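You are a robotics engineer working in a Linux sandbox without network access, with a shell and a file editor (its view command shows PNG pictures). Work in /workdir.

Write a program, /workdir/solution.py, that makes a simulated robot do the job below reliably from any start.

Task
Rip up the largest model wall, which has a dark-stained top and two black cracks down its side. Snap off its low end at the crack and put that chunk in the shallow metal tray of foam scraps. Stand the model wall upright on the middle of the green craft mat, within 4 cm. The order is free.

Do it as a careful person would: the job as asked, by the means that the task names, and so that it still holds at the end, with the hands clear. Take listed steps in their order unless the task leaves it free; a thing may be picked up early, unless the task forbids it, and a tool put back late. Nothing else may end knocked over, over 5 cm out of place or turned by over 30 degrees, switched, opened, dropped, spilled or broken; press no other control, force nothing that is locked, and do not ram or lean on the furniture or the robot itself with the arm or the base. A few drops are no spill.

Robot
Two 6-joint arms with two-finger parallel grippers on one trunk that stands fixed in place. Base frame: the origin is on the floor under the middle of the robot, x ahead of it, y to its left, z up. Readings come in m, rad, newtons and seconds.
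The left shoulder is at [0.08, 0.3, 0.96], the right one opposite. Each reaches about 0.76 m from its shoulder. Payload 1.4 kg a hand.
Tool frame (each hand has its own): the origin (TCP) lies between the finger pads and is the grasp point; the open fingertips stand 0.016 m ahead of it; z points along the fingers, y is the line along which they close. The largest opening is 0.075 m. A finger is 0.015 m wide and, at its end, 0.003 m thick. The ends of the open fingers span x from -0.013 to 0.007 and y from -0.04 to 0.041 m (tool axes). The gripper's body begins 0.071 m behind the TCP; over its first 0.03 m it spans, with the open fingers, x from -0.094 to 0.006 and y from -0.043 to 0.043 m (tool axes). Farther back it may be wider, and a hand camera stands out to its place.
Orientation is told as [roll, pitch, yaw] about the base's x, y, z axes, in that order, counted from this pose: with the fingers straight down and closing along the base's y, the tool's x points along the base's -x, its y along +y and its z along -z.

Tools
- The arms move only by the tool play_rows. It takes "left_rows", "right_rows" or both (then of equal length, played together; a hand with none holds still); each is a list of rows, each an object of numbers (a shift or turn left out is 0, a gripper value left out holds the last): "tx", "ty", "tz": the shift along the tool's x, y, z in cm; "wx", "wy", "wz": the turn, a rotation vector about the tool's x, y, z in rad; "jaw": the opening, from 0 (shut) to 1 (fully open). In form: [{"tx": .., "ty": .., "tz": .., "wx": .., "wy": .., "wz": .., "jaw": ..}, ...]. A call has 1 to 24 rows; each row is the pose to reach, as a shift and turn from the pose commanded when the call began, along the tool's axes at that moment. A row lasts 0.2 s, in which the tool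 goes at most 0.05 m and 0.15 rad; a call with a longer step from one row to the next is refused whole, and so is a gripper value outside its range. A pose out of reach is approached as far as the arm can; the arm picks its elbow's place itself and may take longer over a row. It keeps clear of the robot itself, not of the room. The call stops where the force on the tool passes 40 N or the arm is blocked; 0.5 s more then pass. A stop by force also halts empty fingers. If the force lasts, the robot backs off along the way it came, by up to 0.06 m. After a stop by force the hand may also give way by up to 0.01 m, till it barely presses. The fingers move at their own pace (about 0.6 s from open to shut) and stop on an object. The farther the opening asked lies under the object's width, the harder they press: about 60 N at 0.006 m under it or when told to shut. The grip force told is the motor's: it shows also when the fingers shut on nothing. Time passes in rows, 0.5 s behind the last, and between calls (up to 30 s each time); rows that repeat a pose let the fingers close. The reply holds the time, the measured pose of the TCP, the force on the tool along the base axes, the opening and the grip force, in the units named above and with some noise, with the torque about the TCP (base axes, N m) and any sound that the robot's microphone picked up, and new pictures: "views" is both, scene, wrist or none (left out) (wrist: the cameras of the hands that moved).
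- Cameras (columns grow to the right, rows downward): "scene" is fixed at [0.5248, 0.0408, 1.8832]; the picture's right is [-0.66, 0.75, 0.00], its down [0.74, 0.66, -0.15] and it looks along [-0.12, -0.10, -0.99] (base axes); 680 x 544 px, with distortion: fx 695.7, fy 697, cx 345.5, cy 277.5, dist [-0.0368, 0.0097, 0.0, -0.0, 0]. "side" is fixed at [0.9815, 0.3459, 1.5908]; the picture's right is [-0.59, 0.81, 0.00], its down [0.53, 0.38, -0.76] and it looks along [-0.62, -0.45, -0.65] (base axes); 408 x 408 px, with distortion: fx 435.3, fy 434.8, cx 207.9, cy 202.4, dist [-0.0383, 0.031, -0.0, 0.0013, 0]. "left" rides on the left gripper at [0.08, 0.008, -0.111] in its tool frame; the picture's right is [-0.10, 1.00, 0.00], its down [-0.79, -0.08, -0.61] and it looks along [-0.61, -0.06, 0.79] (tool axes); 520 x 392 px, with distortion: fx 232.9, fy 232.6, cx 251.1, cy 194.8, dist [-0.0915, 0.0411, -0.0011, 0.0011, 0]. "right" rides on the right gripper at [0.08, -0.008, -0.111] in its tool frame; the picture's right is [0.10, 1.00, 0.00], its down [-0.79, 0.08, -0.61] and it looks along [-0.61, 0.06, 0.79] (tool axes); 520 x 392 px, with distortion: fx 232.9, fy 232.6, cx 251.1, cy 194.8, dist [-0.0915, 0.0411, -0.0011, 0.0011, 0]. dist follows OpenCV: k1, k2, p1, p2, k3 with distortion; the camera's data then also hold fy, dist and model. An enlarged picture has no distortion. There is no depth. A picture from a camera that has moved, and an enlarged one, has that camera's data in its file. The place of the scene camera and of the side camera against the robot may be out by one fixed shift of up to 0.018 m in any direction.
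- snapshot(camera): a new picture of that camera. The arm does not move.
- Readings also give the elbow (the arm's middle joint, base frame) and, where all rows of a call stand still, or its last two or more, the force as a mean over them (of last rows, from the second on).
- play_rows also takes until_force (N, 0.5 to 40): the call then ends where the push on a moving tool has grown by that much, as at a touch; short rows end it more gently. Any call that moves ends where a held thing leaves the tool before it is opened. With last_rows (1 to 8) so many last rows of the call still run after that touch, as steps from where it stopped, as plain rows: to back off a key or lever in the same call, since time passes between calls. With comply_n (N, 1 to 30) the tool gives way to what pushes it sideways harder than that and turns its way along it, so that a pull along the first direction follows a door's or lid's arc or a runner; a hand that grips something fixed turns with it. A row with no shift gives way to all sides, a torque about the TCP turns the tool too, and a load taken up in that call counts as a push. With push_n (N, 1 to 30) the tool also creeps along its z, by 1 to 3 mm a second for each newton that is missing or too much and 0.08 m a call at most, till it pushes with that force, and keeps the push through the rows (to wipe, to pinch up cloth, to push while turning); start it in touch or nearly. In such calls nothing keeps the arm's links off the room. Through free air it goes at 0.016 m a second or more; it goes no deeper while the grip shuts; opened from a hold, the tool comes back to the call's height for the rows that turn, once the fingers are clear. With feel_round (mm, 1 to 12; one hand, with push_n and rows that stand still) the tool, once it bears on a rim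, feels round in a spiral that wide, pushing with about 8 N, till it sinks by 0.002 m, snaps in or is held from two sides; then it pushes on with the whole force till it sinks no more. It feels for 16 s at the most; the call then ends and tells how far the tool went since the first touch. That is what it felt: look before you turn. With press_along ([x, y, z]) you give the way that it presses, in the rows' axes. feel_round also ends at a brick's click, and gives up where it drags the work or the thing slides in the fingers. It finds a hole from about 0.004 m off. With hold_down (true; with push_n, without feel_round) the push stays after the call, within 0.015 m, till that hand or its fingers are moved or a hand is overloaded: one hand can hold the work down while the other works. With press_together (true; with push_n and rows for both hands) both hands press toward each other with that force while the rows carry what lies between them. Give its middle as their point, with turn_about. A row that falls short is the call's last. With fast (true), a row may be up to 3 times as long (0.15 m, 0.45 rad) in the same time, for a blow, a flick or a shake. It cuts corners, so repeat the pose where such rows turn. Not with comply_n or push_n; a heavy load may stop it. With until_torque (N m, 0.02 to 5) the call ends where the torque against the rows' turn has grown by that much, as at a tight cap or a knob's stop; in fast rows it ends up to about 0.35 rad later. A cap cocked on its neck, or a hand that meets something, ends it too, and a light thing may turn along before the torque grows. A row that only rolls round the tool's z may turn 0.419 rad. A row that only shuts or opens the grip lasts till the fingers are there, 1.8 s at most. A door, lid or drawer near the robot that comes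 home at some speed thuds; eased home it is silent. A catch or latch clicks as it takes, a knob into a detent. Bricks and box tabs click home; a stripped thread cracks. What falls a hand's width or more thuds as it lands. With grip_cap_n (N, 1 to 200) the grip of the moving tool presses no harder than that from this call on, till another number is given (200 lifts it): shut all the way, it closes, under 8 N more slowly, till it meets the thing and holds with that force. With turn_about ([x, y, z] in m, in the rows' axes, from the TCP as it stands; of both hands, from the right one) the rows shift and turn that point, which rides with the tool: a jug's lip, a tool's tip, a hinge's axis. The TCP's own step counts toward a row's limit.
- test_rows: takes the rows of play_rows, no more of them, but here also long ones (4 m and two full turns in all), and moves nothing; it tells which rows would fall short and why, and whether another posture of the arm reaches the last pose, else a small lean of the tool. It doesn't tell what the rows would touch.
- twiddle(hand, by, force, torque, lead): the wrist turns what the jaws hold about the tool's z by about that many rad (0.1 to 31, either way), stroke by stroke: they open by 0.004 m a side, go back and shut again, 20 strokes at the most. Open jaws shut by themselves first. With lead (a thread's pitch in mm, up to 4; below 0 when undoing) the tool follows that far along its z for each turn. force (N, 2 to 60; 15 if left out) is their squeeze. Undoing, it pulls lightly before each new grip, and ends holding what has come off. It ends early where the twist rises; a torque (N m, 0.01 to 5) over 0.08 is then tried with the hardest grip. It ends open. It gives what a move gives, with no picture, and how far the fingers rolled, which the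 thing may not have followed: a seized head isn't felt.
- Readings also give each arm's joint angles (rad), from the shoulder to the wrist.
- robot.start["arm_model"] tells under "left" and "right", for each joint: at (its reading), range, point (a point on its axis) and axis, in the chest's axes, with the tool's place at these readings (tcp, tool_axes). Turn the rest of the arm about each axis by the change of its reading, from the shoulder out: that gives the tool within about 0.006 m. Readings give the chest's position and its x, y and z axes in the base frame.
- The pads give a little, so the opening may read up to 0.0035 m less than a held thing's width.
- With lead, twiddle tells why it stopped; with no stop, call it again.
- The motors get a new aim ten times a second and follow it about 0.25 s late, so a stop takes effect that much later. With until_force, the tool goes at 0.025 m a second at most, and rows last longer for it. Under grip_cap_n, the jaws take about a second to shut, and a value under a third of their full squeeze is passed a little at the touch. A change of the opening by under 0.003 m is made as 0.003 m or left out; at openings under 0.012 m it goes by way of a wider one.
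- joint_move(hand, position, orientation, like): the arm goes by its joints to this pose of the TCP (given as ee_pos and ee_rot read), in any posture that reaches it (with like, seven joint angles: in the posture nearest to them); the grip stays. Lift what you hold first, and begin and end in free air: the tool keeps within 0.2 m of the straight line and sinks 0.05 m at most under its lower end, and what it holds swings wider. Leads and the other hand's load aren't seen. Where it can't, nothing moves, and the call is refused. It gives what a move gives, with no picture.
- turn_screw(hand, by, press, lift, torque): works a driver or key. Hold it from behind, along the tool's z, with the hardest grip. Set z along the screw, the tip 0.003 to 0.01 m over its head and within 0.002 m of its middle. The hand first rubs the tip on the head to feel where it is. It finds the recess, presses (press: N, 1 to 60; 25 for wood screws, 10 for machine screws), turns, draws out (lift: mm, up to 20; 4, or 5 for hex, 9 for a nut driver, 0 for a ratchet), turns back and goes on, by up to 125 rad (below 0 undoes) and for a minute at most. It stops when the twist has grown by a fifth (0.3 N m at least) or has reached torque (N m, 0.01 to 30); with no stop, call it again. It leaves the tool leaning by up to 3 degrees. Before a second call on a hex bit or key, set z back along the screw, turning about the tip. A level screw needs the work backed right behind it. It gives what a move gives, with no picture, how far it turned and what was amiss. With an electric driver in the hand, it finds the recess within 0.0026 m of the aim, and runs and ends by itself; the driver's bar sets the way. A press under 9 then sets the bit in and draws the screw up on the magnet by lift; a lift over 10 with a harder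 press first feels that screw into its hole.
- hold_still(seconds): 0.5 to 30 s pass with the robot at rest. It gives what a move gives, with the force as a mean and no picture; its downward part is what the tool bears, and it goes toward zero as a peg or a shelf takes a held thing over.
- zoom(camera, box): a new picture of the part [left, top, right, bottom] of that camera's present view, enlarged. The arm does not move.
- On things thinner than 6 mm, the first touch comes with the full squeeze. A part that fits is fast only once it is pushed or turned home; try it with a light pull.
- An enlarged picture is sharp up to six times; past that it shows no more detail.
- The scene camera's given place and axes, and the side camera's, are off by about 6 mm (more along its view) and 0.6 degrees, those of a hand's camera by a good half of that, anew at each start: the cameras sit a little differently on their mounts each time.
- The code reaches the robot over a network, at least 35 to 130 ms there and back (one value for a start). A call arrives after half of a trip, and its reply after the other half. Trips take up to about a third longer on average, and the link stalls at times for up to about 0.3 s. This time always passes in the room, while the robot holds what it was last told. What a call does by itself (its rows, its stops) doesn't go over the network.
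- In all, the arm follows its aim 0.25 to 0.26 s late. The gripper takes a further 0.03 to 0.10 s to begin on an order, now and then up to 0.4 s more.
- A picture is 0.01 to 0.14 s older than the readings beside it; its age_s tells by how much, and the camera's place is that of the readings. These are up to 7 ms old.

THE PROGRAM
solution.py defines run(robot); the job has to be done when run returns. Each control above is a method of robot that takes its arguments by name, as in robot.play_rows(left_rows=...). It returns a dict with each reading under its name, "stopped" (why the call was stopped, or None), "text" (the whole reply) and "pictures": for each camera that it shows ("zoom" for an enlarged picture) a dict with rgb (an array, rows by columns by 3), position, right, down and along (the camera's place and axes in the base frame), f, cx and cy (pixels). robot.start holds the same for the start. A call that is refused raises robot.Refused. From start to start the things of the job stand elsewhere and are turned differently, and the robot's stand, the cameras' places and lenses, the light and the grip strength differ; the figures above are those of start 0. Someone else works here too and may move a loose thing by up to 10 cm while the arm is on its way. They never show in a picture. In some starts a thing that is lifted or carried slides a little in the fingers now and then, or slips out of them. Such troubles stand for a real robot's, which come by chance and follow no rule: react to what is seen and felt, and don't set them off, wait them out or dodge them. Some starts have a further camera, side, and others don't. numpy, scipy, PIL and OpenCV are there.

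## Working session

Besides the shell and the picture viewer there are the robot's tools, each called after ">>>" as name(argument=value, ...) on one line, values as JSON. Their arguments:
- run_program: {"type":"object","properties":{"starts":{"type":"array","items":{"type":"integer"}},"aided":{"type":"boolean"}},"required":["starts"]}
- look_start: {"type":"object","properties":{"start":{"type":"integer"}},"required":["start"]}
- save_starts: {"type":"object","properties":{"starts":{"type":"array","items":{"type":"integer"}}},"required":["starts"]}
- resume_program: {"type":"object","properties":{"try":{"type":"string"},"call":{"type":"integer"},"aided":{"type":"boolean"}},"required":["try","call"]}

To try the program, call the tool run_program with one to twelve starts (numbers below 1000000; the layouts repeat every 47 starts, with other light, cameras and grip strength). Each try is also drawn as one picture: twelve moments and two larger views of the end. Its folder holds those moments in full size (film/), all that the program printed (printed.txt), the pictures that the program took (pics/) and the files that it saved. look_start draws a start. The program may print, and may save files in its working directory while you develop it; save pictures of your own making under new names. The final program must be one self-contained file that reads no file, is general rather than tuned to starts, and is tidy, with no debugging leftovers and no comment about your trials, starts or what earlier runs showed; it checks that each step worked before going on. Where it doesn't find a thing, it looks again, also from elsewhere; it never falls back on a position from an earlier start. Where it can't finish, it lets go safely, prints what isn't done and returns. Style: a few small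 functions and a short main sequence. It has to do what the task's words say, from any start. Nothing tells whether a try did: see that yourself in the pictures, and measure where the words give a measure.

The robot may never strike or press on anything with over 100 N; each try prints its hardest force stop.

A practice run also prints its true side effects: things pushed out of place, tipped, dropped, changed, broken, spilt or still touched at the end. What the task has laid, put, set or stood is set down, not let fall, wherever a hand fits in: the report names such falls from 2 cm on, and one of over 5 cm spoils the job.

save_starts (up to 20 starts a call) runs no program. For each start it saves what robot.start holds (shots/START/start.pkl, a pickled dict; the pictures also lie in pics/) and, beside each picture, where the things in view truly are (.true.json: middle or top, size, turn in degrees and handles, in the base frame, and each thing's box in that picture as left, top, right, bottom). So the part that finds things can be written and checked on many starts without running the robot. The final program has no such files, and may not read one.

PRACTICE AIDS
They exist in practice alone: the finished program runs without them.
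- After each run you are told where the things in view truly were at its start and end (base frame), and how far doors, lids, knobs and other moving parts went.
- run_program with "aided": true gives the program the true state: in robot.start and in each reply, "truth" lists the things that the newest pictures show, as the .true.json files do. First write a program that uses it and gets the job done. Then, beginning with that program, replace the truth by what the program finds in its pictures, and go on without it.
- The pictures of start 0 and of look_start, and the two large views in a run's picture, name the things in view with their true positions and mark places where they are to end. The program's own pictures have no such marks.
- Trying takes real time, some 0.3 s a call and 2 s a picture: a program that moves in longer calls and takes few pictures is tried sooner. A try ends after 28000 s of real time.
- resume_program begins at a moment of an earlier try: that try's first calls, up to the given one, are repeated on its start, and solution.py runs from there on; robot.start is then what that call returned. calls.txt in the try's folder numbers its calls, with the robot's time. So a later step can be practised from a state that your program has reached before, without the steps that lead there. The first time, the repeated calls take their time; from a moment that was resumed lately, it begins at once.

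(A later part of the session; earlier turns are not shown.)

```bash
cd /workdir && ls && ls dev && wc -l dev/head.py dev/model.txt dev/body.py dev/job7.py && cat dev/head.py && cat dev/body.py
```

```text
dev
pics
runs
shots
solution.py
start0
a.png
arm.py
b.png
body.py
body_v1.py
body_v2.py
body_v3.py
body_v4.py
build.sh
c.png
d.png
e.png
exp1.py
exp10_tail.py
exp11_tail.py
exp12_tail.py
exp2.py
exp3.py
exp4.py
exp5.py
exp6.py
exp7.py
exp8.py
exp9.py
expbase.py
f.png
finger.py
head.py
job1.py
job2.py
job3.py
job4.py
job5.py
job6.py
job7.py
kin.py
lint.py
mkexp.sh
mkmodel.py
model.txt
none.py
rb.py
reach.py
reach2.py
reg.pkl
rp.py
sfm.pkl
sfm.py
sheet.py
sheet0.png
sheet1.png
sheet2.png
sheet3.png
sheet4.png
sheet5.png
sheet6.png
sheet7.png
show.py
sides.py
skin.pkl
skin.py
sol_062.py
summ.py
t_chunk.py
t_k.py
t_k2.py
t_mat.py
t_off.py
t_patch.py
t_plan.py
t_planmove.py
t_rect.py
t_rim.py
t_tips.py
t_tips2.py
t_wait.py
t_wall.py
tail.py
tmp.png
tour.py
truth.py
views.py
vision.py
x1.py
x2.py
x3.py
x4.py
x5.py
x6.py
x7.py
x_base.py
   18 dev/head.py
   28 dev/model.txt
  441 dev/body.py
  340 dev/job7.py
  827 total
"""Snap the low end off the model wall, put it in the scrap tray, stand the wall on the mat's middle."""
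import contextlib
import functools
import itertools
import re

import cv2
import numpy as np
from scipy.ndimage import gaussian_filter, map_coordinates
from scipy.optimize import least_squares
from scipy.spatial.transform import Rotation

MAT_Z, MAT_SIZE = 0.863, (0.60, 0.45)
TRAY_FLOOR, TRAY_RIM, TRAY_SIZE = 0.864, 0.881, (0.12, 0.085)

# The wall's frame: origin under its middle, x towards the high end, z up. PROFILE (mm) runs from
# the foot of the low end over the top; STAINS and RELIEF (mm + 4) chart that strip.
PROFILE = np.array([(-71, 0), (-68, 16), (-62, 30), (-41, 44), (-22, 52), (16, 58), (46, 53), (58, 46)])
LOW_END_COLUMNS = 18
# Outline of a fingertip (tool frame, mm, y counted from the pad): from, to, way into the finger.
FINGERTIP = [((6, 0, 15.5), (-2, 0, 16), (0, 1, 0)), ((-3, -0.2, 15), (-25, 0.6, -6), (0, 1, 0)),
             ((7, 3.5, 14), (7, 6, 0), (0, -1, 0)), ((7.4, 0.8, 16.4), (7.4, 1.8, 16.4), (-0.7, 0, -0.7))]
# The joints that move, and their stiffness (N m / rad).
JOINTS, STIFFNESS = [0, 1, 3, 4, 5, 6], np.array([80, 80, 80, 10, 10, 10])
FINGERS_DOWN = np.diag([-1.0, 1.0, -1.0])
UP = np.array([0.0, 0.0, 1.0])
deg = np.radians


class Mishap(Exception):
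    """A step did not go as it should."""


def check(condition, trouble):
    if not condition:
        raise Mishap(trouble)


# ---------------------------------------------------------------- geometry

def rot(vector):
    return cv2.Rodrigues(np.array(vector, float))[0]


def rotvec(R):
    return Rotation.from_matrix(R).as_rotvec()


def frame(R, p):
    T = np.eye(4)
    T[:3, :3], T[:3, 3] = R, p
    return T


def moved(T, shift):
    return frame(T[:3, :3], T[:3, 3] + shift)


def turned(T, vector, about):
    return frame(rot(vector), about - rot(vector) @ about) @ T


def carry(T, points):
    return np.asarray(points) @ T[:3, :3].T + T[:3, 3]


def unit(v):
    return v / np.linalg.norm(v, axis=-1, keepdims=True)


def gap(A, B):
    return np.linalg.norm(A[:3, 3] - B[:3, 3])


def yaw_of(T):
    return np.arctan2(T[1, 0], T[0, 0]) % (2 * np.pi)


def apart(a, b):
    return abs((a - b + np.pi) % (2 * np.pi) - np.pi)


def standing(place, yaw):
    return frame(rot(yaw * UP), [place[0], place[1], MAT_Z])


def tool_pose(point, camera_side, tilt, lean=0.0):
    """Hand with its camera towards the heading camera_side, tilted back over that camera."""
    return frame(rot((camera_side - np.pi) * UP) @ rot([lean, 0, 0]) @ rot([0, -tilt, 0]) @ FINGERS_DOWN, point)


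def over(hand, height):
    """The pose from which the hand comes down that height, slantwise in the plane of its fingers."""
    across, along = hand[:3, 1], hand[:3, 2]
    way = unit(UP - across * across[2]) - along
    return moved(hand, height * way / way[2])


def swing_and_tip(A, B):
    """The turn from A to B, split so that the hand swings round with its camera on the robot's side."""
    swing = (yaw_of(B) - yaw_of(A)) * UP
    return swing, rotvec(rot(-swing) @ B[:3, :3] @ A[:3, :3].T)


def between(A, B, t):
    swing, tip = swing_and_tip(A, B)
    return frame(rot(swing * t) @ rot(tip * t) @ A[:3, :3], A[:3, 3] + (B - A)[:3, 3] * t)


def waypoints(A, B, step, turn):
    n = int(max(gap(A, B) / step, np.linalg.norm(swing_and_tip(A, B), axis=1).sum() / turn)) + 1
    return [between(A, B, t) for t in np.arange(1, n + 1) / n]


# ---------------------------------------------------------------- vision

def best(scored):
    return max(scored, key=lambda item: item[0])


def blur(image, sigma):
    return cv2.GaussianBlur(image, (0, 0), sigma, borderType=cv2.BORDER_REFLECT)


def pixel(pic, points):
    d = (points - pic["position"]) @ np.c_[pic["right"], pic["down"], pic["along"]]
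    p = d[..., :2] / np.maximum(d[..., 2:], 1e-3)
    k1, k2 = pic.get("dist", (0, 0))[:2]
    r2 = np.minimum((p ** 2).sum(-1, keepdims=True), 2)
    return p * (1 + k1 * r2 + k2 * r2 ** 2) * [pic["f"], pic.get("fy", pic["f"])] + [pic["cx"], pic["cy"]]


def sample(image, pic, points):
    """Image values at a grid of points in space; NaN outside the picture."""
    return cv2.remap(image, pixel(pic, points).astype(np.float32), None, cv2.INTER_LINEAR,
                     borderValue=(np.nan,) * 4)


def shades(pic, near, grain):
    """Log brightness, smoothed to a grain given in metres at the point near."""
    grey = cv2.cvtColor(pic["rgb"], cv2.COLOR_RGB2GRAY).astype(np.float32)
    return blur(np.log(grey + 12), max(0.3, pic["f"] * grain / np.linalg.norm(near - pic["position"])))


def chart(text, scale):
    return np.array([[scale.index(c) for c in line[1:-1]] for line in text.strip().splitlines()], float)


@functools.cache
def wall_skin(whole):
    """Points, normals and brightness of the wall's top, with or without its low end."""
    shade, relief = -chart(STAINS, " .:-=+*%#@"), chart(RELIEF, "0123456789") - 4
    rows, cols = shade.shape
    run = np.r_[0, np.cumsum(np.linalg.norm(np.diff(PROFILE, axis=0), axis=1))]
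    x, z = (np.interp(np.linspace(1, run[-1], cols), run, c) for c in PROFILE.T)
    dx, dz = (gaussian_filter(np.gradient(c), 2) for c in (x, z))
    normal = np.stack([-dz, 0 * x, dx], -1) / np.hypot(dx, dz)[:, None]
    at = np.meshgrid(*(np.linspace(0, a - 1, b) for a, b in zip(relief.shape, shade.shape)), indexing="ij")
    points = np.stack(np.broadcast_arrays(x, np.linspace(-17, 17, rows)[:, None], z), -1)
    points = (points + map_coordinates(relief, at, order=1)[..., None] * normal) / 1000
    first = 0 if whole else LOW_END_COLUMNS
    return points[:, first:], normal[first:], shade[:, first:]


def facing(pic, T, skin):
    """How squarely the camera sees each point of the skin."""
    points, normal, _ = skin
    return np.clip((unit(pic["position"] - carry(T, points)) * (normal @ T[:3, :3].T)).sum(-1) - 0.15, 0, 0.6)


def search(pic, poses, reach, skin, cell=0.0025, half=40):
    """Slide the skin over the picture in each of the poses; gives the shifted poses, best first."""
    points, _, shade = skin
    middle, eye, side = points.mean((0, 1)), pic["position"], 2 * half + 1
    centre = carry(poses[0], middle)
    ray = unit(centre - eye)
    across = unit(np.cross(pic["down"], ray))
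    axes = np.array([across, np.cross(ray, across)])
    n = int(reach / cell) + half
    plane = centre + np.stack(np.meshgrid(*[np.arange(-n, n + 1) * cell] * 2), -1) @ axes
    image = sample(shades(pic, centre, 0.4 * cell), pic, plane)
    seen, image = np.isfinite(image).astype(np.float32), np.nan_to_num(image)
    image = (image - blur(image, 3.5) / (blur(seen, 3.5) + 1e-6)) * seen
    found = []
    for T in poses:
        T = moved(T, centre - carry(T, middle))
        rays, weight = carry(T, points) - eye, facing(pic, T, skin)
        flat = rays / (rays @ ray)[..., None] @ axes.T * np.linalg.norm(centre - eye) / cell
        cells = (np.clip(np.round(flat).astype(int) + half, 0, side - 1) @ [1, side]).ravel()
        mask, pattern = (np.bincount(cells, v.ravel(), side ** 2).reshape(side, side).astype(np.float32)
                         for v in (weight, weight * shade))
        pattern, mask = pattern / (mask + 1e-6), np.minimum(mask, 0.5)
        pattern -= blur(pattern * mask, 3.5) / (blur(mask, 3.5) + 1e-6)
        energy = (cv2.filter2D(image ** 2, -1, mask) + 0.002 * mask.sum()) * (pattern ** 2 * mask).sum()
        score = (cv2.filter2D(image, -1, pattern * mask) / np.sqrt(energy + 1e-9))[half:-half, half:-half]
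        i, j = np.unravel_index(score.argmax(), score.shape)
        way = plane[i + half, j + half] - eye
        found.append((score[i, j], moved(T, eye + way * (centre[2] - eye[2]) / way[2] - centre)))
    return [T for _, T in sorted(found, key=lambda f: -f[0])]


def fit(pic, T, spread, skin):
    """Refine a pose that may be off by spread (three shifts, three turns); gives likeness and pose."""
    points, _, shade = skin
    centre = carry(T, points.mean((0, 1)))
    image, spread, p = shades(pic, centre, 0.0007), np.array(spread), np.zeros(6)

    def pose(p):
        return moved(turned(T, p[3:] * spread[3:], centre), p[:3] * spread[:3])

    def detail(values):
        sharp, broad = (blur(values * weight, s) / (blur(weight, s) + 1e-6) for s in (fine, 4.5))
        d = ((sharp - broad) * np.sqrt(weight)).ravel()
        return d / (np.linalg.norm(d) + 1e-9)

    def misfit(p):
        u, v = pixel(pic, carry(pose(p), points)).transpose(2, 0, 1)
        values = map_coordinates(image, [v, u], order=1, mode="nearest", output=float)
        return np.r_[detail(values) - model, 0.03 * p]

    for fine in (1.8, 0.6):
        weight = facing(pic, pose(p), skin) * np.isfinite(sample(image, pic, carry(pose(p), points)))
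        model = detail(shade)
        p = least_squares(misfit, p, max_nfev=15, ftol=1e-4).x
    return (1 - 0.5 * (misfit(p)[:-6] ** 2).sum()) * min(1, weight.sum() / 100), pose(p)


def plan_view(pic, centre, half, cell):
    """The picture as seen from straight above, on the centre's level: grid points and log colours."""
    steps = np.arange(-half, half, cell)
    grid = np.stack(np.broadcast_arrays(centre[0] + steps[None, :], centre[1] + steps[:, None], centre[2]), -1)
    grain = 0.4 * pic["f"] * cell / np.linalg.norm(pic["position"] - grid.mean((0, 1)))
    return grid, sample(blur(np.log(pic["rgb"].astype(np.float32) + 10), grain), pic, grid)


def rectangle(size, corner, cell, yaw):
    """Signed distance, in cells, from a rounded rectangle; negative inside."""
    n = int(np.hypot(*size) / 2 / cell) + 6
    xy = np.stack(np.meshgrid(*[np.arange(-n, n + 1) * cell] * 2), -1)
    q = np.abs(xy @ rot(yaw * UP)[:2, :2]) - (np.array(size) / 2 - corner)
    return (np.linalg.norm(np.maximum(q, 0), axis=-1) + np.minimum(q.max(-1), 0) - corner) / cell


def correlate(image, kernel):
    return cv2.filter2D(np.nan_to_num(image), -1, kernel, borderType=cv2.BORDER_CONSTANT)


def best_place(grid, score_at, yaws):
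    """The score and pose where score_at(yaw) peaks."""
    scores = ((score_at(yaw), yaw) for yaw in yaws)
    return best((score.max(), frame(rot(yaw * UP), grid.reshape(-1, 3)[score.argmax()])) for score, yaw in scores)


def see_mat(pic, cell=0.005):
    """The mat is the rectangle of its size that covers the most green and the least else."""
    grid, view = plan_view(pic, (0.6, -0.15, MAT_Z), 0.6, cell)
    green = view @ np.float32([-0.62, 1, -0.38])
    low, high = np.nanpercentile(green, [25, 85])
    vote = np.clip((green - (low + high) / 2) / (0.25 * (high - low)), -1, 1) * cell ** 2 / np.prod(MAT_SIZE)
    return best_place(grid, lambda yaw: correlate(vote, np.clip(0.5 - rectangle(MAT_SIZE, 0, cell, yaw), 0, 1)),
                      deg(np.arange(0, 180, 1.5)))


def see_tray(pic, near, reach, yaws, cell=0.002):
    """The tray is a rounded rectangle with a bright rim, bluer within than without."""
    grid, view = plan_view(pic, near, reach + 0.08, cell)
    ridge = np.tanh((view[..., 2] - blur(view[..., 2], 2)) / 0.12)
    slopes = np.array(np.gradient(blur(view @ np.float32([-0.8, 0, 1]), 1.5))) / 0.027
    slopes /= np.maximum(1, np.hypot(*slopes))

    def score_at(yaw):
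        distance = rectangle(TRAY_SIZE, 0.011, cell, yaw)
        rim, edge = (np.maximum(0, 1 - np.abs(distance + inset)) for inset in (0.75, 0))
        outline = sum(correlate(s, n * edge) for s, n in zip(slopes, np.gradient(-distance)))
        return (correlate(ridge, rim) / rim.sum() + outline / edge.sum()) / 2

    return best_place(grid, score_at, yaws)


def see_newcomer(now, earlier, near, reach, cell=0.002):
    """The spot that differs most from all earlier pictures, soft shadows and the wall (given with each) aside."""
    def bare(pic, wall):
        grid, view = plan_view(pic, near, reach, cell)
        view[(np.abs(carry(np.linalg.inv(wall), grid)[..., :2]) < (0.085, 0.035)).all(-1)] = np.nan
        return grid.reshape(-1, 3), view

    points, view = bare(*now)
    changes = [bare(*old)[1] - view for old in earlier]
    change = np.fmin.reduce([np.abs(c - blur(np.nan_to_num(c), 2.5)).mean(-1) for c in changes])
    change = np.clip(np.nan_to_num(change) / 0.06 - 0.7, 0, 1)
    patch = blur(change, 4)
    weight = change.ravel() * (np.linalg.norm(points - points[patch.argmax()], axis=-1) < 0.032) + 1e-9
    x, y = np.linalg.eigh(np.cov(points[:, :2].T, aweights=weight))[1][:, 1]
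    return patch.max(), standing(np.average(points, 0, weight), np.arctan2(y, x))


def camera_shift(pics, hand, opening):
    """How far the fingertips appear from where they are read, in the tool frame."""
    t, points, inward = np.linspace(0, 1, 16)[:, None], [], []
    for side in (-1, 1):
        for a, b, n in np.array(FINGERTIP) / 1000 * [1, side, 1]:
            points.append(a + t * (b - a) + [0, side * opening / 2, 0])
            inward.append(0 * t + n)
    points, inward, shift = np.vstack(points), np.vstack(inward), np.zeros(3)
    image = np.mean([shades(pic, pic["position"] + 0.15 * pic["along"], 0.0003) for pic in pics], 0)
    for step, n, span in ((0.001, 14, 1.0), (0.00025, 6, 0.5)):
        tries = shift + np.stack(np.meshgrid(*[np.arange(-n, n + 1) * step] * 3), -1).reshape(-1, 1, 3)
        outer, inner = (sample(image, pics[-1], carry(hand, points + tries + k * inward)) for k in (-span, span))
        contrast = np.tanh(3 * np.nan_to_num(outer - inner)).mean(-1)
        shift = tries[contrast.argmax(), 0]
    return contrast.max(), shift


# ---------------------------------------------------------------- arms

def play(paths, jaw=None, **options):
    """Play a list of poses with one arm or with both, and listen for the low end popping off or snapping back."""
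    steps = {arm: [np.linalg.inv(arm.aim) @ T for T in path] for arm, path in paths.items()}
    for arm in paths:
        options[arm.side + "_rows"] = [
            dict(zip(("tx", "ty", "tz", "wx", "wy", "wz"), np.r_[100 * D[:3, 3], rotvec(D[:3, :3])].tolist()),
                 **({} if jaw is None else {"jaw": jaw})) for D in steps[arm]]
    reply = arm.robot.play_rows(**options)
    if reply["stopped"] or "out of reach" in reply["text"] or "heard" in reply["text"]: print('   !!', reply['time_s'], [a.side for a in paths], [l[:160] for l in reply["text"].splitlines() if 'reach' in l or 'stopped' in l or 'heard' in l])  # DEBUG
    sounds = re.findall("pop|snap", reply["text"].partition("heard:")[2])
    arm.readings.update(reply, loose=sounds[-1] == "pop" if sounds else arm.readings["loose"])
    for arm in paths:
        cut_short = reply["stopped"] or "out of reach" in reply["text"]
        arm.aim = arm.pose if cut_short else arm.aim @ steps[arm][-1]
    check(not reply["stopped"], f"the arm was stopped: {reply['stopped']}")


def play_together(goals, rows):
    """Move both arms straight to their goals in so many rows, whatever they pull or press on."""
    play({arm: [between(arm.aim, goal, t) for t in np.arange(1, rows + 1) / rows] for arm, goal in goals.items()})


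class Arm:
    """One arm: its kinematics, the pose last commanded (aim) and the latest readings."""

    def __init__(self, robot, side, readings):
        self.robot, self.side, self.readings = robot, side, readings
        model = readings["arm_model"][side]
        chest = frame(np.array(readings["chest axes"]).T, readings["chest position"])
        self.rest = np.array(model["at"])[JOINTS]
        self.low, self.high = np.array(model["range"])[JOINTS].T
        self.points = carry(chest, np.array(model["point"])[JOINTS])
        self.axes = unit(np.array(model["axis"])[JOINTS] @ chest[:3, :3].T)
        self.tool = chest @ frame(Rotation.from_matrix(np.array(model["tool_axes"]).T).as_matrix(), model["tcp"])
        self.aim = self.pose
        self.finger_views, self.eye_shift = [readings["pictures"][side]], np.zeros(3)
        self.offset = np.zeros(3)  # from where the fixed camera sees a thing to where this arm finds it

    @property
    def pose(self):
        turn = Rotation.from_euler("xyz", self.readings[self.side + "_ee_rot"]).as_matrix()
        return frame(turn @ FINGERS_DOWN, self.readings[self.side + "_ee_pos"])

    @property
    def opening(self):
        return self.readings[self.side + "_gripper_width"]

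    def chain(self, q):
        """The tool's pose and its Jacobian at these joint angles."""
        T, points, axes = np.eye(4), [], []
        for axis, point, angle in zip(self.axes, self.points, q - self.rest):
            points.append(carry(T, point))
            axes.append(T[:3, :3] @ axis)
            T = T @ turned(np.eye(4), axis * angle, point)
        T = T @ self.tool
        return T, np.c_[np.cross(axes, T[:3, 3] - points), axes].T

    def slack(self, goal):
        """The least room (rad) that any joint has left at the goal; negative if out of reach."""
        q, weight = self.rest, np.diag([1, 1, 1, 0.2, 0.2, 0.2])
        for _ in range(30):
            T, J = self.chain(q)
            miss = weight @ np.r_[goal[:3, 3] - T[:3, 3], cv2.Rodrigues(goal[:3, :3] @ T[:3, :3].T)[0].ravel()]
            if np.linalg.norm(miss) < 0.001:
                return np.min(np.minimum(q - self.low, self.high - q) - [0, 0, 0.3, 0, 0, 0])
            J = weight @ J
            step = J.T @ np.linalg.solve(J @ J.T + 1e-4 * np.eye(6), miss)
            q = np.clip(q + step * min(1, 0.5 / np.abs(step).max()), self.low, self.high)
        return -1.0

    def loaded(self, force, lever):
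        """The aim at which the soft joints, held where they are now, exert the force at that lever from the TCP."""
        q = np.array(self.readings[self.side + "_joint angles"])[JOINTS]
        T, J = self.chain(q)
        return self.chain(q + J.T @ np.r_[force, np.cross(lever, force)] / STIFFNESS)[0] @ np.linalg.inv(T) @ self.aim

    def above(self, goal, height):
        """A pose over the goal, leaned towards the shoulder as far as the arm needs to reach it."""
        hand = over(goal, height)
        axis = unit(np.cross(UP, self.points[0] - hand[:3, 3]))
        leaned = [turned(hand, angle * axis, hand[:3, 3]) for angle in deg([0, 5, 10, 15, 20])]
        return next((T for T in leaned if self.slack(T) > 0.08), leaned[-1])

    def leaned(self, goal, axis):
        """The goal, rolled about the axis and raised a little as far as the arm needs to reach it."""
        hands = [moved(turned(goal, angle * axis, goal[:3, 3]), 0.02 * angle * UP) for angle in deg([0, 3, 6, 9, 12])]
        return next((T for T in hands if min(self.slack(T), self.slack(over(T, CLEAR))) > 0.2), hands[-1])

    def go(self, *goals, step=0.02, turn=0.12, jaw=None):
        """Move through free air."""
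        path = [self.aim]
        for goal in goals:
            path += waypoints(path[-1], goal, step, turn)
        for i in range(1, len(path), 24):
            play({self: path[i:i + 24]}, jaw)
        if gap(self.aim, self.pose) > 0.03:
            print('   !! resync', self.side, (self.pose[:3, 3] - self.aim[:3, 3]).round(3), self.readings[self.side + '_force'])  # DEBUG
            self.aim = self.pose
            check(gap(self.aim, goals[-1]) < 0.08, f"the {self.side} arm does not get where it is sent")
            play({self: waypoints(self.aim, goals[-1], step, turn)}, jaw)
            check(gap(self.aim, self.pose) < 0.03, f"the {self.side} arm does not get where it is sent")

    def settle(self, goal, within):
        """Go to the goal and make up for the joints' friction until the hand is read there."""
        self.go(goal, step=0.012)
        for _ in range(6):
            aim = frame(goal[:3, :3] @ self.pose[:3, :3].T @ self.aim[:3, :3],
                        self.aim[:3, 3] + goal[:3, 3] - self.pose[:3, 3])
            if gap(self.pose, goal) < within or gap(aim, goal) > 0.02:
                return
            self.go(aim, step=0.012)

    def grip(self, jaw):
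        play({self: [self.aim]}, jaw, grip_cap_n=200)

    def touch_down(self, squeeze=200):
        """Sink in short steps until the hand no longer follows, because it or its load rests on something."""
        heights = [self.pose[2, 3]]
        for _ in range(20):
            stalled = len(heights) > 2 and heights[-3] - heights[-1] < 0.004
            if heights[-1] - self.aim[2, 3] > (0.004 if stalled else 0.02):
                break
            play({self: [moved(self.aim, -0.005 * UP)]}, grip_cap_n=squeeze)
            heights.append(self.pose[2, 3])
        print('   sink', (np.diff(heights) * 1e3).round().astype(int), 'lag %.0f' % (1e3 * (heights[-1] - self.aim[2, 3])), self.readings[self.side + '_force'][2], self.readings[self.side + '_finger_force'], self.readings['time_s'])  # DEBUG

    def park(self):
        goal = tool_pose([0.30, 0.36 if self.side == "left" else -0.36, 1.03], np.pi, deg(25))
        if gap(self.aim, goal) > 0.03:
            rise = max(0, 0.99 - self.pose[2, 3])
            self.go(over(self.aim, min(rise, CLEAR)), self.above(self.aim, rise))
            self.go(goal, step=0.04, jaw=1)

    def look(self):
        """A picture from the hand's camera, placed so that it agrees with the fingertips."""
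        self.readings.update(self.robot.snapshot(camera=self.side))
        pic = self.readings["pictures"][self.side]
        if len(self.finger_views) < 4 and self.opening > 0.073:
            self.finger_views.append(pic)
            if len(self.finger_views) > 2:
                clarity, shift = camera_shift(self.finger_views, self.pose, self.opening)
                print(f'   cal {self.side} {clarity:.2f}', shift * 1e3)  # DEBUG
                self.eye_shift = shift if clarity > 0.6 else self.eye_shift
        return dict(pic, position=pic["position"] - self.pose[:3, :3] @ self.eye_shift)
```

```bash
cd /workdir && cat dev/job7.py; cat dev/x7.py; cat dev/mkexp.sh; cat dev/build.sh; cat dev/rp.py
```

```text
# ---------------------------------------------------------------- the job

HOVER, CLEAR, LIFT = 0.08, 0.045, 0.035
# From the mat's middle: where both hands can work on the wall, and where it is to end.
SPOT, SPOT_YAW, MIDDLE = np.array([-0.145, 0.10, 0]), deg(273), np.array([0.003, -0.003, 0])
# How far a pose of the wall may be off (three shifts, three turns).
ON_MAT = (0.01, 0.01, 0.0005, 0.01, 0.01, 0.15)
FIRST_LOOK = (0.015, 0.015, 0.015, 0.05, 0.05, 0.1)
NEXT_LOOK = (0.002, 0.002, 0.002, 0.02, 0.02, 0.03)
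# Tin, cord, dryer, bottles, small wall and cup: x and y from the mat's middle, radius, height.
CLUTTER = np.array([(0.016, 0.219, 0.03, 0.077), (-0.03, -0.09, 0.06, 0.03), (-0.072, -0.165, 0.025, 0.05),
                    (-0.03, -0.27, 0.08, 0.075), (-0.16, 0.535, 0.05, 0.1), (-0.04, 0.53, 0.05, 0.06),
                    (0.09, 0.41, 0.04, 0.08)])
# The hand's camera and the lowest corners of its body: place in the tool frame, radius.
HAND_PARTS = np.array([(0.08, 0, -0.111, 0.022), (0.006, 0.043, -0.071, 0.005), (0.006, -0.043, -0.071, 0.005)])
# Grasps in the wall's frame: the point to carry it by, the hand that holds it down, the hand before its low end.
CARRY = (0.005, 0, 0.043)
HOLD = tool_pose([-0.02, 0, 0.031], 0, deg(45))
PINCH = tool_pose([-0.097, 0, 0.022], np.pi, deg(45))


def show(tag, T):  # DEBUG
    print(tag, (T[:3, 3] * 1e3).round().astype(int), np.degrees(Rotation.from_matrix(T[:3, :3]).as_euler('xyz')).round().astype(int))  # DEBUG


class Job:
    """The arms and what is known about the bench, in the fixed camera's places."""

    def __init__(self, robot):
        self.robot, self.readings = robot, dict(robot.start, loose=False)
        self.arms = self.right, self.left = Arm(robot, "right", self.readings), Arm(robot, "left", self.readings)
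        self.mat = self.wall = None
        self.snapped = self.has_chunk = False
        self.album = []  # pictures in which the chunk lies nowhere, each with the wall's pose

    @property
    def skin(self):
        return wall_skin(whole=not self.snapped)


def views(job):
    """Pictures of the bench from one place after another, with the arms out of the way."""
    free = [job.right] if job.has_chunk else job.arms
    for arm in free:
        arm.park()
    for camera in ("scene", "side"):
        if camera in job.robot.start["pictures"]:
            yield job.robot.snapshot(camera=camera)["pictures"][camera]
    for arm, y in zip(free, (-0.12, 0.12)):
        arm.go(tool_pose([0.38, y, 1.03], np.pi, deg(25)), step=0.04)
        pic = arm.look()
        arm.park()
        yield pic


def find(job, name, see, enough):
    """The pose of a thing, from the first view that shows it well enough."""
    for pic in views(job):
        score, pose = see(pic)
        show(f'{name} {score:.2f}', pose)  # DEBUG
        if score > enough:
            if name == "wall":
                job.wall = pose
            if name != "mat" and (job.has_chunk or not job.readings["loose"]):
                job.album.append((pic, job.wall))
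            return pose
    raise Mishap(f"the {name} is not in sight")


def find_wall(job):
    def see(pic):
        poses = [standing(job.mat + [-0.05, 0.08, 0], yaw) for yaw in deg(np.arange(0, 360, 6))]
        return best(fit(pic, T, ON_MAT, job.skin) for T in search(pic, poses, 0.3, job.skin)[:5])

    return find(job, "wall", see, 0.7)


def find_tray(job):
    near = np.r_[job.mat[:2] + [-0.05, 0.39], TRAY_RIM]
    return find(job, "tray", lambda pic: see_tray(pic, near, 0.2, deg(np.arange(0, 180, 4))), 0.68)


def find_chunk(job, near, reach):
    def see(pic):
        at_start = [(old, job.album[0][1]) for old in job.robot.start["pictures"].values()]
        earlier = [old for old in job.album + at_start if np.allclose(old[0]["position"], pic["position"])]
        if not earlier:
            return 0, np.eye(4)
        return see_newcomer((pic, job.wall), earlier, np.r_[near[:2], MAT_Z + 0.012], reach)

    return find(job, "chunk", see, 0.25)


def eye_wall(job, arm, wall, first=False):
    """The wall's pose as this arm's camera sees it."""
    pic, guesses = arm.look(), [wall]
    if first:
        turns = [wall @ frame(rot(angle * UP), 0) for angle in (0, -0.1, 0.1)]
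        guesses = [search(pic, [moved(T, dz * UP) for T in turns], 0.05, job.skin)[0] for dz in (0, -0.018, 0.018)]
    score, wall = best(fit(pic, T, FIRST_LOOK if first else NEXT_LOOK, job.skin) for T in guesses)
    show(f'  {arm.side} eye {score:.2f}', wall)  # DEBUG
    check(score > (0.65 if first else 0.5), "the wall is not where it was")
    return wall


def eye_tray(arm, tray):
    """The tray's pose as this arm's camera sees it."""
    pic, yaws = arm.look(), yaw_of(tray) + deg(np.arange(-9, 10, 3))
    score, tray = best(see_tray(pic, tray[:3, 3] + dz * UP, 0.04, yaws) for dz in np.arange(-0.021, 0.022, 0.003))
    show(f'  tray eye {score:.2f}', tray)  # DEBUG
    check(score > 0.48, "the tray is not where it was")
    return tray


def holds(arm):
    """Whether the fingers are shut on something as thick as the wall."""
    return 0.031 < arm.opening < 0.041


def approach(job, arm, wall, grasp):
    """Hover over the wall that the fixed camera saw; gives its pose as this arm sees it."""
    arm.go(*(arm.above(moved(wall @ grasp, arm.offset), height) for height in (HOVER + 0.03, HOVER)), step=0.04)
    return eye_wall(job, arm, moved(wall, arm.offset), first=True)


def take_wall(job, arm, wall, grasp):
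    """Grip the wall, and learn from it how this arm's places differ from the fixed camera's."""
    def hand_at(T):
        return frame(rot(yaw_of(T) * UP) @ grasp[:3, :3], carry(T, grasp[:3, 3]))

    seen = approach(job, arm, wall, grasp)
    if gap(seen, moved(wall, arm.offset)) > 0.02:
        check(gap(find_wall(job), wall) < 0.005, "the wall has been moved")
        arm.offset = seen[:3, 3] - wall[:3, 3]
        seen = approach(job, arm, wall, grasp)
    arm.go(over(hand_at(seen), CLEAR))
    seen = eye_wall(job, arm, seen)
    arm.settle(hand_at(seen), 0.004)
    arm.grip(0)
    check(holds(arm), "the fingers missed the wall")
    arm.offset = seen[:3, 3] - wall[:3, 3]


def can(job, arm, hand):
    """Whether the arm reaches this pose with its hand clear of the tall things round the mat."""
    parts = carry(hand, HAND_PARTS[:, :3]) - job.mat
    beside = np.linalg.norm(parts[:, None, :2] - CLUTTER[:, :2], axis=-1) - CLUTTER[:, 2]
    room = np.maximum(beside, parts[:, 2:] - CLUTTER[:, 3]) - HAND_PARTS[:, 3:]
    hand = moved(hand, arm.offset)
    return room.min() > 0.01 and arm.slack(hand) > 0.15 and arm.slack(moved(hand, CLEAR * UP)) > 0.05


def plan_move(job, wall, goal):
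    """The arm, its grasp on the wall and the hand's last pose that leave the wall most nearly at the goal."""
    options = []
    for arm, side, tilt in itertools.product(job.arms, (0, np.pi), deg([15, 30, 45, 55])):
        # The wall squares itself to fingers that close on it a little askew or leaning.
        askew = sorted(itertools.product(deg([0, 12, -12]), deg([0, 10, -10, 20, -20, 30, -30])), key=np.linalg.norm)
        takes = ((np.hypot(*off), tool_pose(CARRY, side + off[0], tilt, off[1])) for off in askew)
        puts = ((abs(miss), standing(goal[:3, 3], yaw_of(goal) + miss) @ tool_pose(CARRY, side, tilt))
                for miss in sorted(deg(np.arange(-180, 180, 10)), key=abs))
        take = next((option for option in takes if can(job, arm, wall @ option[1])), None)
        put = take and next((option for option in puts if can(job, arm, option[1])), None)
        if put:
            cost = 2 * (put[0] > 0) + put[0] + 4 * take[0] + 0.1 * abs(tilt - deg(35)) + (arm is job.left)
            options.append((-cost, arm, take[1], put[1], np.degrees([side, tilt, take[0], put[0]]).round().astype(int)))
    check(options, "the wall is out of reach")
    print('plan', best(options)[1].side, best(options)[4])  # DEBUG
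    return best(options)[1:4]


def carry_path(start, end):
    """Up and across; the hand turns on the half of the way that is nearer to the robot."""
    far = start if start[0, 3] > end[0, 3] else end
    halfway = frame(far[:3, :3], (start[:3, 3] + end[:3, 3]) / 2)
    return [moved(T, LIFT * UP) for T in (start, halfway, end)]


def stand_wall(job, goal, leeway):
    """Pick and place the wall until it is seen standing at the goal."""
    for _ in range(5):
        wall = find_wall(job)
        if gap(wall, goal) < 0.016 and apart(yaw_of(wall), yaw_of(goal)) < leeway:
            return
        arm, grasp, put = plan_move(job, wall, goal)
        take_wall(job, arm, wall, grasp)
        arm.go(*carry_path(arm.pose, moved(put, arm.offset)), step=0.015, turn=0.1)
        check(holds(arm), "the wall slipped out of the fingers")
        arm.touch_down(squeeze=8)  # in a light grip the wall settles flat instead of bearing on its low end
        arm.grip(0.9)
    raise Mishap("the wall does not come to stand in its place")


def pinch_low_end(job, wall):
    """Creep up to the low end until the closing fingers catch its edge, and pinch it a step farther in."""
    arm, seen = job.left, approach(job, job.left, wall, PINCH)

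    def catches(step):
        arm.grip(0.75)
        arm.go(moved(arm.aim, step * seen[:3, 0]))
        arm.grip(0.35)
        print('  probe %.1f %.1f %.1f:' % tuple(1e3 * (np.linalg.inv(seen) @ arm.pose)[:3, 3]), arm.opening)  # DEBUG
        return holds(arm)

    for height in (0.055, 0.03, 0.015):
        arm.settle(over(arm.leaned(seen @ PINCH, seen[:3, 0]), height), 0.003)
        seen = eye_wall(job, arm, seen)
    arm.settle(arm.leaned(seen @ PINCH, seen[:3, 0]), 0.003)
    arm.offset = seen[:3, 3] - wall[:3, 3]
    check(not all(catches(step) for step in (0, -0.008, -0.005, -0.005)), "the fingers don't clear the low end")
    check(any(catches(0.0025) for _ in range(10)) and catches(0.003), "the fingers missed the low end")
    arm.grip(0)
    return -seen[:3, 0]


def snap(job, outward):
    """Hold the wall down, lift the pinched end ever harder until it gives, and draw it away."""
    left, right = job.left, job.right
    pinch, hold, span, height = left.aim, right.aim, gap(left.pose, right.pose), left.pose[2, 3]
    loads = [{left: left.loaded(force * (UP + 0.4 * outward), -0.02 * outward),
              right: right.loaded(-1.25 * force * UP, 0.02 * outward)} for force in range(5, 30, 2)]
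    for load in loads:
        if job.readings["loose"] or left.pose[2, 3] > height + 0.025:
            break
        play_together(load, 3)
    print('  lifted', 3 + 2 * [l is load for l in loads].index(True), 'rise %.0f' % (1e3 * (left.pose[2, 3] - height)))  # DEBUG
    play_together({left: moved(pinch, 0.04 * outward + 0.015 * UP), right: hold}, 10)
    print('  drawn %.0f' % (1e3 * (gap(left.pose, right.pose) - span)), left.opening)  # DEBUG
    check(gap(left.pose, right.pose) > span + 0.02 and holds(left), "the low end did not come away")
    job.snapped = job.has_chunk = job.readings["loose"] = True


def snap_off_end(job):
    """snap the low end off the wall"""
    job.mat = find(job, "mat", see_mat, 0.25)[:3, 3]
    if job.snapped:
        return
    for arm in job.arms:
        arm.look()
    stand_wall(job, standing(job.mat + SPOT, SPOT_YAW), deg(12))
    take_wall(job, job.right, job.wall, turned(HOLD, (SPOT_YAW - yaw_of(job.wall)) * UP, HOLD[:3, 3]))
    snap(job, pinch_low_end(job, standing(job.wall[:3, 3], SPOT_YAW)))
    job.right.grip(0.9)


def hand_for(job, thing, height, ahead, tilts):
    """A pose of the left hand at a thing, closing as nearly across it as the arm and the clutter allow."""
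    ways = sorted(itertools.product(deg(np.arange(130, 271, 10)), deg(tilts)),
                  key=lambda way: abs(np.sin(way[0] - yaw_of(thing))) + way[1])
    hands = (tool_pose(np.r_[thing[:2, 3], height] + rot(side * UP) @ [ahead, 0, 0], side, tilt) for side, tilt in ways)
    hand = next((hand for hand in hands if can(job, job.left, hand)), None)
    check(hand is not None, "the left hand can't get there")
    show('hand', hand)  # DEBUG
    return hand


def in_tray(chunk, tray):
    return (np.abs(carry(np.linalg.inv(tray), chunk[:3, 3])[:2]) < np.array(TRAY_SIZE) / 2 - 0.005).all()


def pick_up(job, chunk):
    """Take the chunk from where it lies, with the fingertips right down on the bench."""
    arm = job.left
    hand = moved(hand_for(job, chunk, MAT_Z + 0.016, 0.006, [15, 25, 35]), arm.offset)
    arm.go(arm.above(hand, HOVER + 0.03), over(hand, CLEAR), step=0.04)
    arm.settle(moved(hand, 0.02 * UP), 0.004)
    arm.touch_down()
    arm.grip(0)
    print('  picked', arm.opening)  # DEBUG
    check(0.003 < arm.opening < 0.05, "the fingers missed the chunk")
    job.has_chunk = True


def lay_in_tray(job):
    """Carry the chunk low over the bench and set it down in the tray; gives the tray's pose."""
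    arm, height = job.left, TRAY_FLOOR + 0.024
    waiting = moved(tool_pose(np.r_[job.mat[:2] + [-0.15, 0.24], height + LIFT], np.pi, deg(45)), arm.offset)
    arm.go(moved(arm.aim, (waiting[2, 3] - arm.aim[2, 3]) * UP), waiting, step=0.015, turn=0.1)
    tray = find_tray(job)
    hand = hand_for(job, tray, height, 0.018, [25, 35, 45])
    arm.go(moved(hand, arm.offset + LIFT * UP), step=0.015, turn=0.1)
    hand = moved(hand, eye_tray(arm, moved(tray, arm.offset))[:3, 3] - tray[:3, 3])
    arm.go(moved(hand, 0.027 * UP))
    arm.settle(moved(hand, 0.016 * UP), 0.003)
    check(arm.opening > 0.003, "the chunk slipped out of the fingers")
    arm.touch_down()
    arm.grip(min(1, arm.opening / 0.075 + 0.15))
    job.has_chunk = False
    return tray


def put_chunk_in_tray(job):
    """put the chunk in the tray"""
    check(job.snapped, "the low end is still on the wall")
    if not job.has_chunk:
        stand_on_middle(job)
        chunk = find_chunk(job, job.mat + [-0.1, 0.22, 0], 0.26)
        if in_tray(chunk, find_tray(job)):
            return
        pick_up(job, chunk)
    tray = lay_in_tray(job)
    check(in_tray(find_chunk(job, tray[:3, 3], 0.08), tray), "the chunk is not in the tray")


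def stand_on_middle(job):
    """stand the wall on the middle of the mat"""
    check(job.mat is not None, "the mat has not been found")
    stand_wall(job, standing(job.mat + MIDDLE, np.pi), np.pi)


def let_go(job, keep_chunk):
    """Set down whatever the hands hold and take them away."""
    job.snapped = job.snapped or job.readings["loose"]
    job.has_chunk = job.has_chunk and keep_chunk and job.left.opening > 0.003
    arms = [job.right] if job.has_chunk else [job.left, job.right]
    for arm in arms:
        with contextlib.suppress(Mishap, job.robot.Refused):
            if 0.003 < arm.opening < 0.05:
                arm.touch_down(squeeze=8)
        with contextlib.suppress(Mishap, job.robot.Refused):
            arm.grip(0.8 if arm.opening < 0.06 else 1)
    for arm in arms:
        with contextlib.suppress(Mishap, job.robot.Refused):
            arm.park()


def run(robot):
    job = Job(robot)
    for step in (snap_off_end, put_chunk_in_tray, stand_on_middle):
        for tries_left in (4, 3, 2, 1, 0):
            try:
                step(job)
                break
            except (Mishap, robot.Refused) as trouble:
                print(f"Trouble: {trouble}")
                let_go(job, keep_chunk=tries_left > 0)
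        else:
            print(f"Not done: {step.__doc__}")


_lay = lay_in_tray
def lay_in_tray(job):
    if not hasattr(job, 'dropped'):
        job.dropped = True
        k = int(job.readings['time_s'] * 10) % 3
        job.left.go(moved(job.left.aim, [0.01 * k, 0.03 * k, 0.012]))
        job.left.grip(0.7); job.left.grip(0)
        raise Mishap('practice drop')
    return _lay(job)
#!/bin/sh
# job code with only the prints matching $3 + a tail
cd /workdir; (cat dev/head.py dev/model.txt dev/body.py dev/${2:-job4.py} | python3 -c "
import sys,re
for l in sys.stdin:
    if '# DEBUG' in l and 'print(' in l and not re.search(sys.argv[1],l): l=re.match(' *',l).group()+'pass\n'
    sys.stdout.write(l)" "${3:-XXX}"; cat dev/$1) > solution.py; python3 -c "import ast;ast.parse(open('solution.py').read())"
python3 dev/lint.py
cd /workdir; cat dev/head.py dev/model.txt dev/body.py dev/job7.py > solution.py; python3 -c "import solution"
import json,numpy as np,sys,cv2
sys.path.insert(0,'/workdir')
import solution as S
full=S.wall_skin(True); cut=S.wall_skin(False)
def load(n):
    d=json.load(open(n+'.json')); d={k:(np.array(v) if isinstance(v,list) else v) for k,v in d.items()}; d['rgb']=cv2.imread(n+'.png')[:,:,::-1].copy(); return d
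def s(T): return f"{(T[:3,3]*1e3).round().astype(int)} {np.degrees(S.Rotation.from_matrix(T[:3,:3]).as_euler('xyz')).round().astype(int)}"
def draw(pic,T,skin,col=(0,255,0)):
    im=pic['rgb'].copy()
    P=S.pixel(pic,S.carry(T,skin[0]))
    for line in (P[0],P[-1],P[:,0],P[:,-1]):
        cv2.polylines(im,[line.round().astype(np.int32)],False,col,1)
    return im
```

```bash
cd /workdir && ls runs | tail -8; ls runs/063*
```

```text
061_start7
062_start0
062_start1
062_start3
062_start7
063_start2
063_start4
063_start5
runs/063_start2:
calls.txt
film
film.png
pics
printed.txt
solution.py

runs/063_start4:
calls.txt
film
film.png
pics
printed.txt
solution.py

runs/063_start5:
calls.txt
film
film.png
pics
printed.txt
solution.py
```

```bash
cd /workdir && cat runs/063_start2/printed.txt; echo; cat runs/063_start2/calls.txt | cut -c1-150 | tail -70; ls runs/063_start2/pics
```

```text
plan right [ 0 30 10  0]
   !! 98.9 ['left', 'right'] ['heard: pop']
  lifted 17 rise 82
  drawn 35 0.0358
Trouble: practice drop
plan right [ 0 30  0  0]
Trouble: the wall has been moved
plan right [ 0 30  0  0]
chunk 0.82 [482  54 863] [   0    0 -143]
hand [477  50 879] [-180   15 -140]
  picked 0.0
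Trouble: the fingers missed the chunk
chunk 0.88 [519 176 863] [   0    0 -172]

77 92.9 s play_rows
78 94.2 s play_rows
79 95.4 s play_rows
80 96.5 s play_rows
81 97.7 s play_rows
82 98.9 s play_rows
83 101.5 s play_rows
84 102.5 s play_rows
85 103.9 s play_rows
86 104.8 s play_rows
87 105.8 s play_rows
88 107.0 s play_rows
89 107.9 s play_rows
90 109.7 s play_rows
91 113.7 s play_rows
92 115.6 s play_rows
93 119.6 s play_rows
94 119.7 s snapshot
95 126.4 s play_rows
96 126.5 s snapshot
97 127.6 s play_rows
98 131.2 s play_rows
99 131.2 s snapshot
100 132.6 s play_rows
101 133.4 s play_rows
102 133.5 s snapshot
103 140.4 s play_rows
104 140.4 s snapshot
105 141.5 s play_rows
106 141.6 s snapshot
107 142.9 s play_rows
108 143.7 s play_rows
109 144.5 s play_rows
110 145.2 s play_rows
111 146.4 s play_rows
112 151.8 s play_rows
113 152.6 s play_rows
114 153.8 s play_rows
115 154.6 s play_rows
116 155.4 s play_rows
117 156.1 s play_rows
118 156.9 s play_rows
119 157.7 s play_rows
120 158.4 s play_rows
121 159.2 s play_rows
122 160.0 s play_rows
123 160.7 s play_rows
124 161.7 s play_rows
125 163.7 s play_rows
126 165.8 s play_rows
127 165.9 s snapshot
128 166.5 s snapshot
129 166.7 s snapshot
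130 170.1 s play_rows
131 171.3 s play_rows
132 172.1 s play_rows
133 172.8 s play_rows
134 173.6 s play_rows
135 174.4 s play_rows
136 175.1 s play_rows
137 175.9 s play_rows
138 177.3 s play_rows
139 178.4 s play_rows
140 179.2 s play_rows
141 181.2 s play_rows
142 183.8 s play_rows
143 183.8 s snapshot
144 184.5 s snapshot
145 184.6 s snapshot
146 185.1 s snapshot
000_left.json
000_left.png
000_right.json
000_right.png
000_scene.json
000_scene.png
000_side.json
000_side.png
006_scene.json
006_scene.png
007_right.json
007_right.png
008_left.json
008_left.png
009_scene.json
009_scene.png
012_right.json
012_right.png
016_scene.json
016_scene.png
019_right.json
019_right.png
021_right.json
021_right.png
044_scene.json
044_scene.png
046_right.json
046_right.png
049_right.json
049_right.png
055_left.json
055_left.png
058_left.json
058_left.png
062_left.json
062_left.png
065_left.json
065_left.png
113_scene.json
113_scene.png
116_right.json
116_right.png
119_scene.json
119_scene.png
122_scene.json
122_scene.png
124_right.json
124_right.png
127_right.json
127_right.png
150_scene.json
150_scene.png
151_scene.json
151_scene.png
152_scene.json
152_scene.png
167_scene.json
167_scene.png
168_scene.json
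168_scene.png
169_scene.json
169_scene.png
170_scene.json
170_scene.png
```

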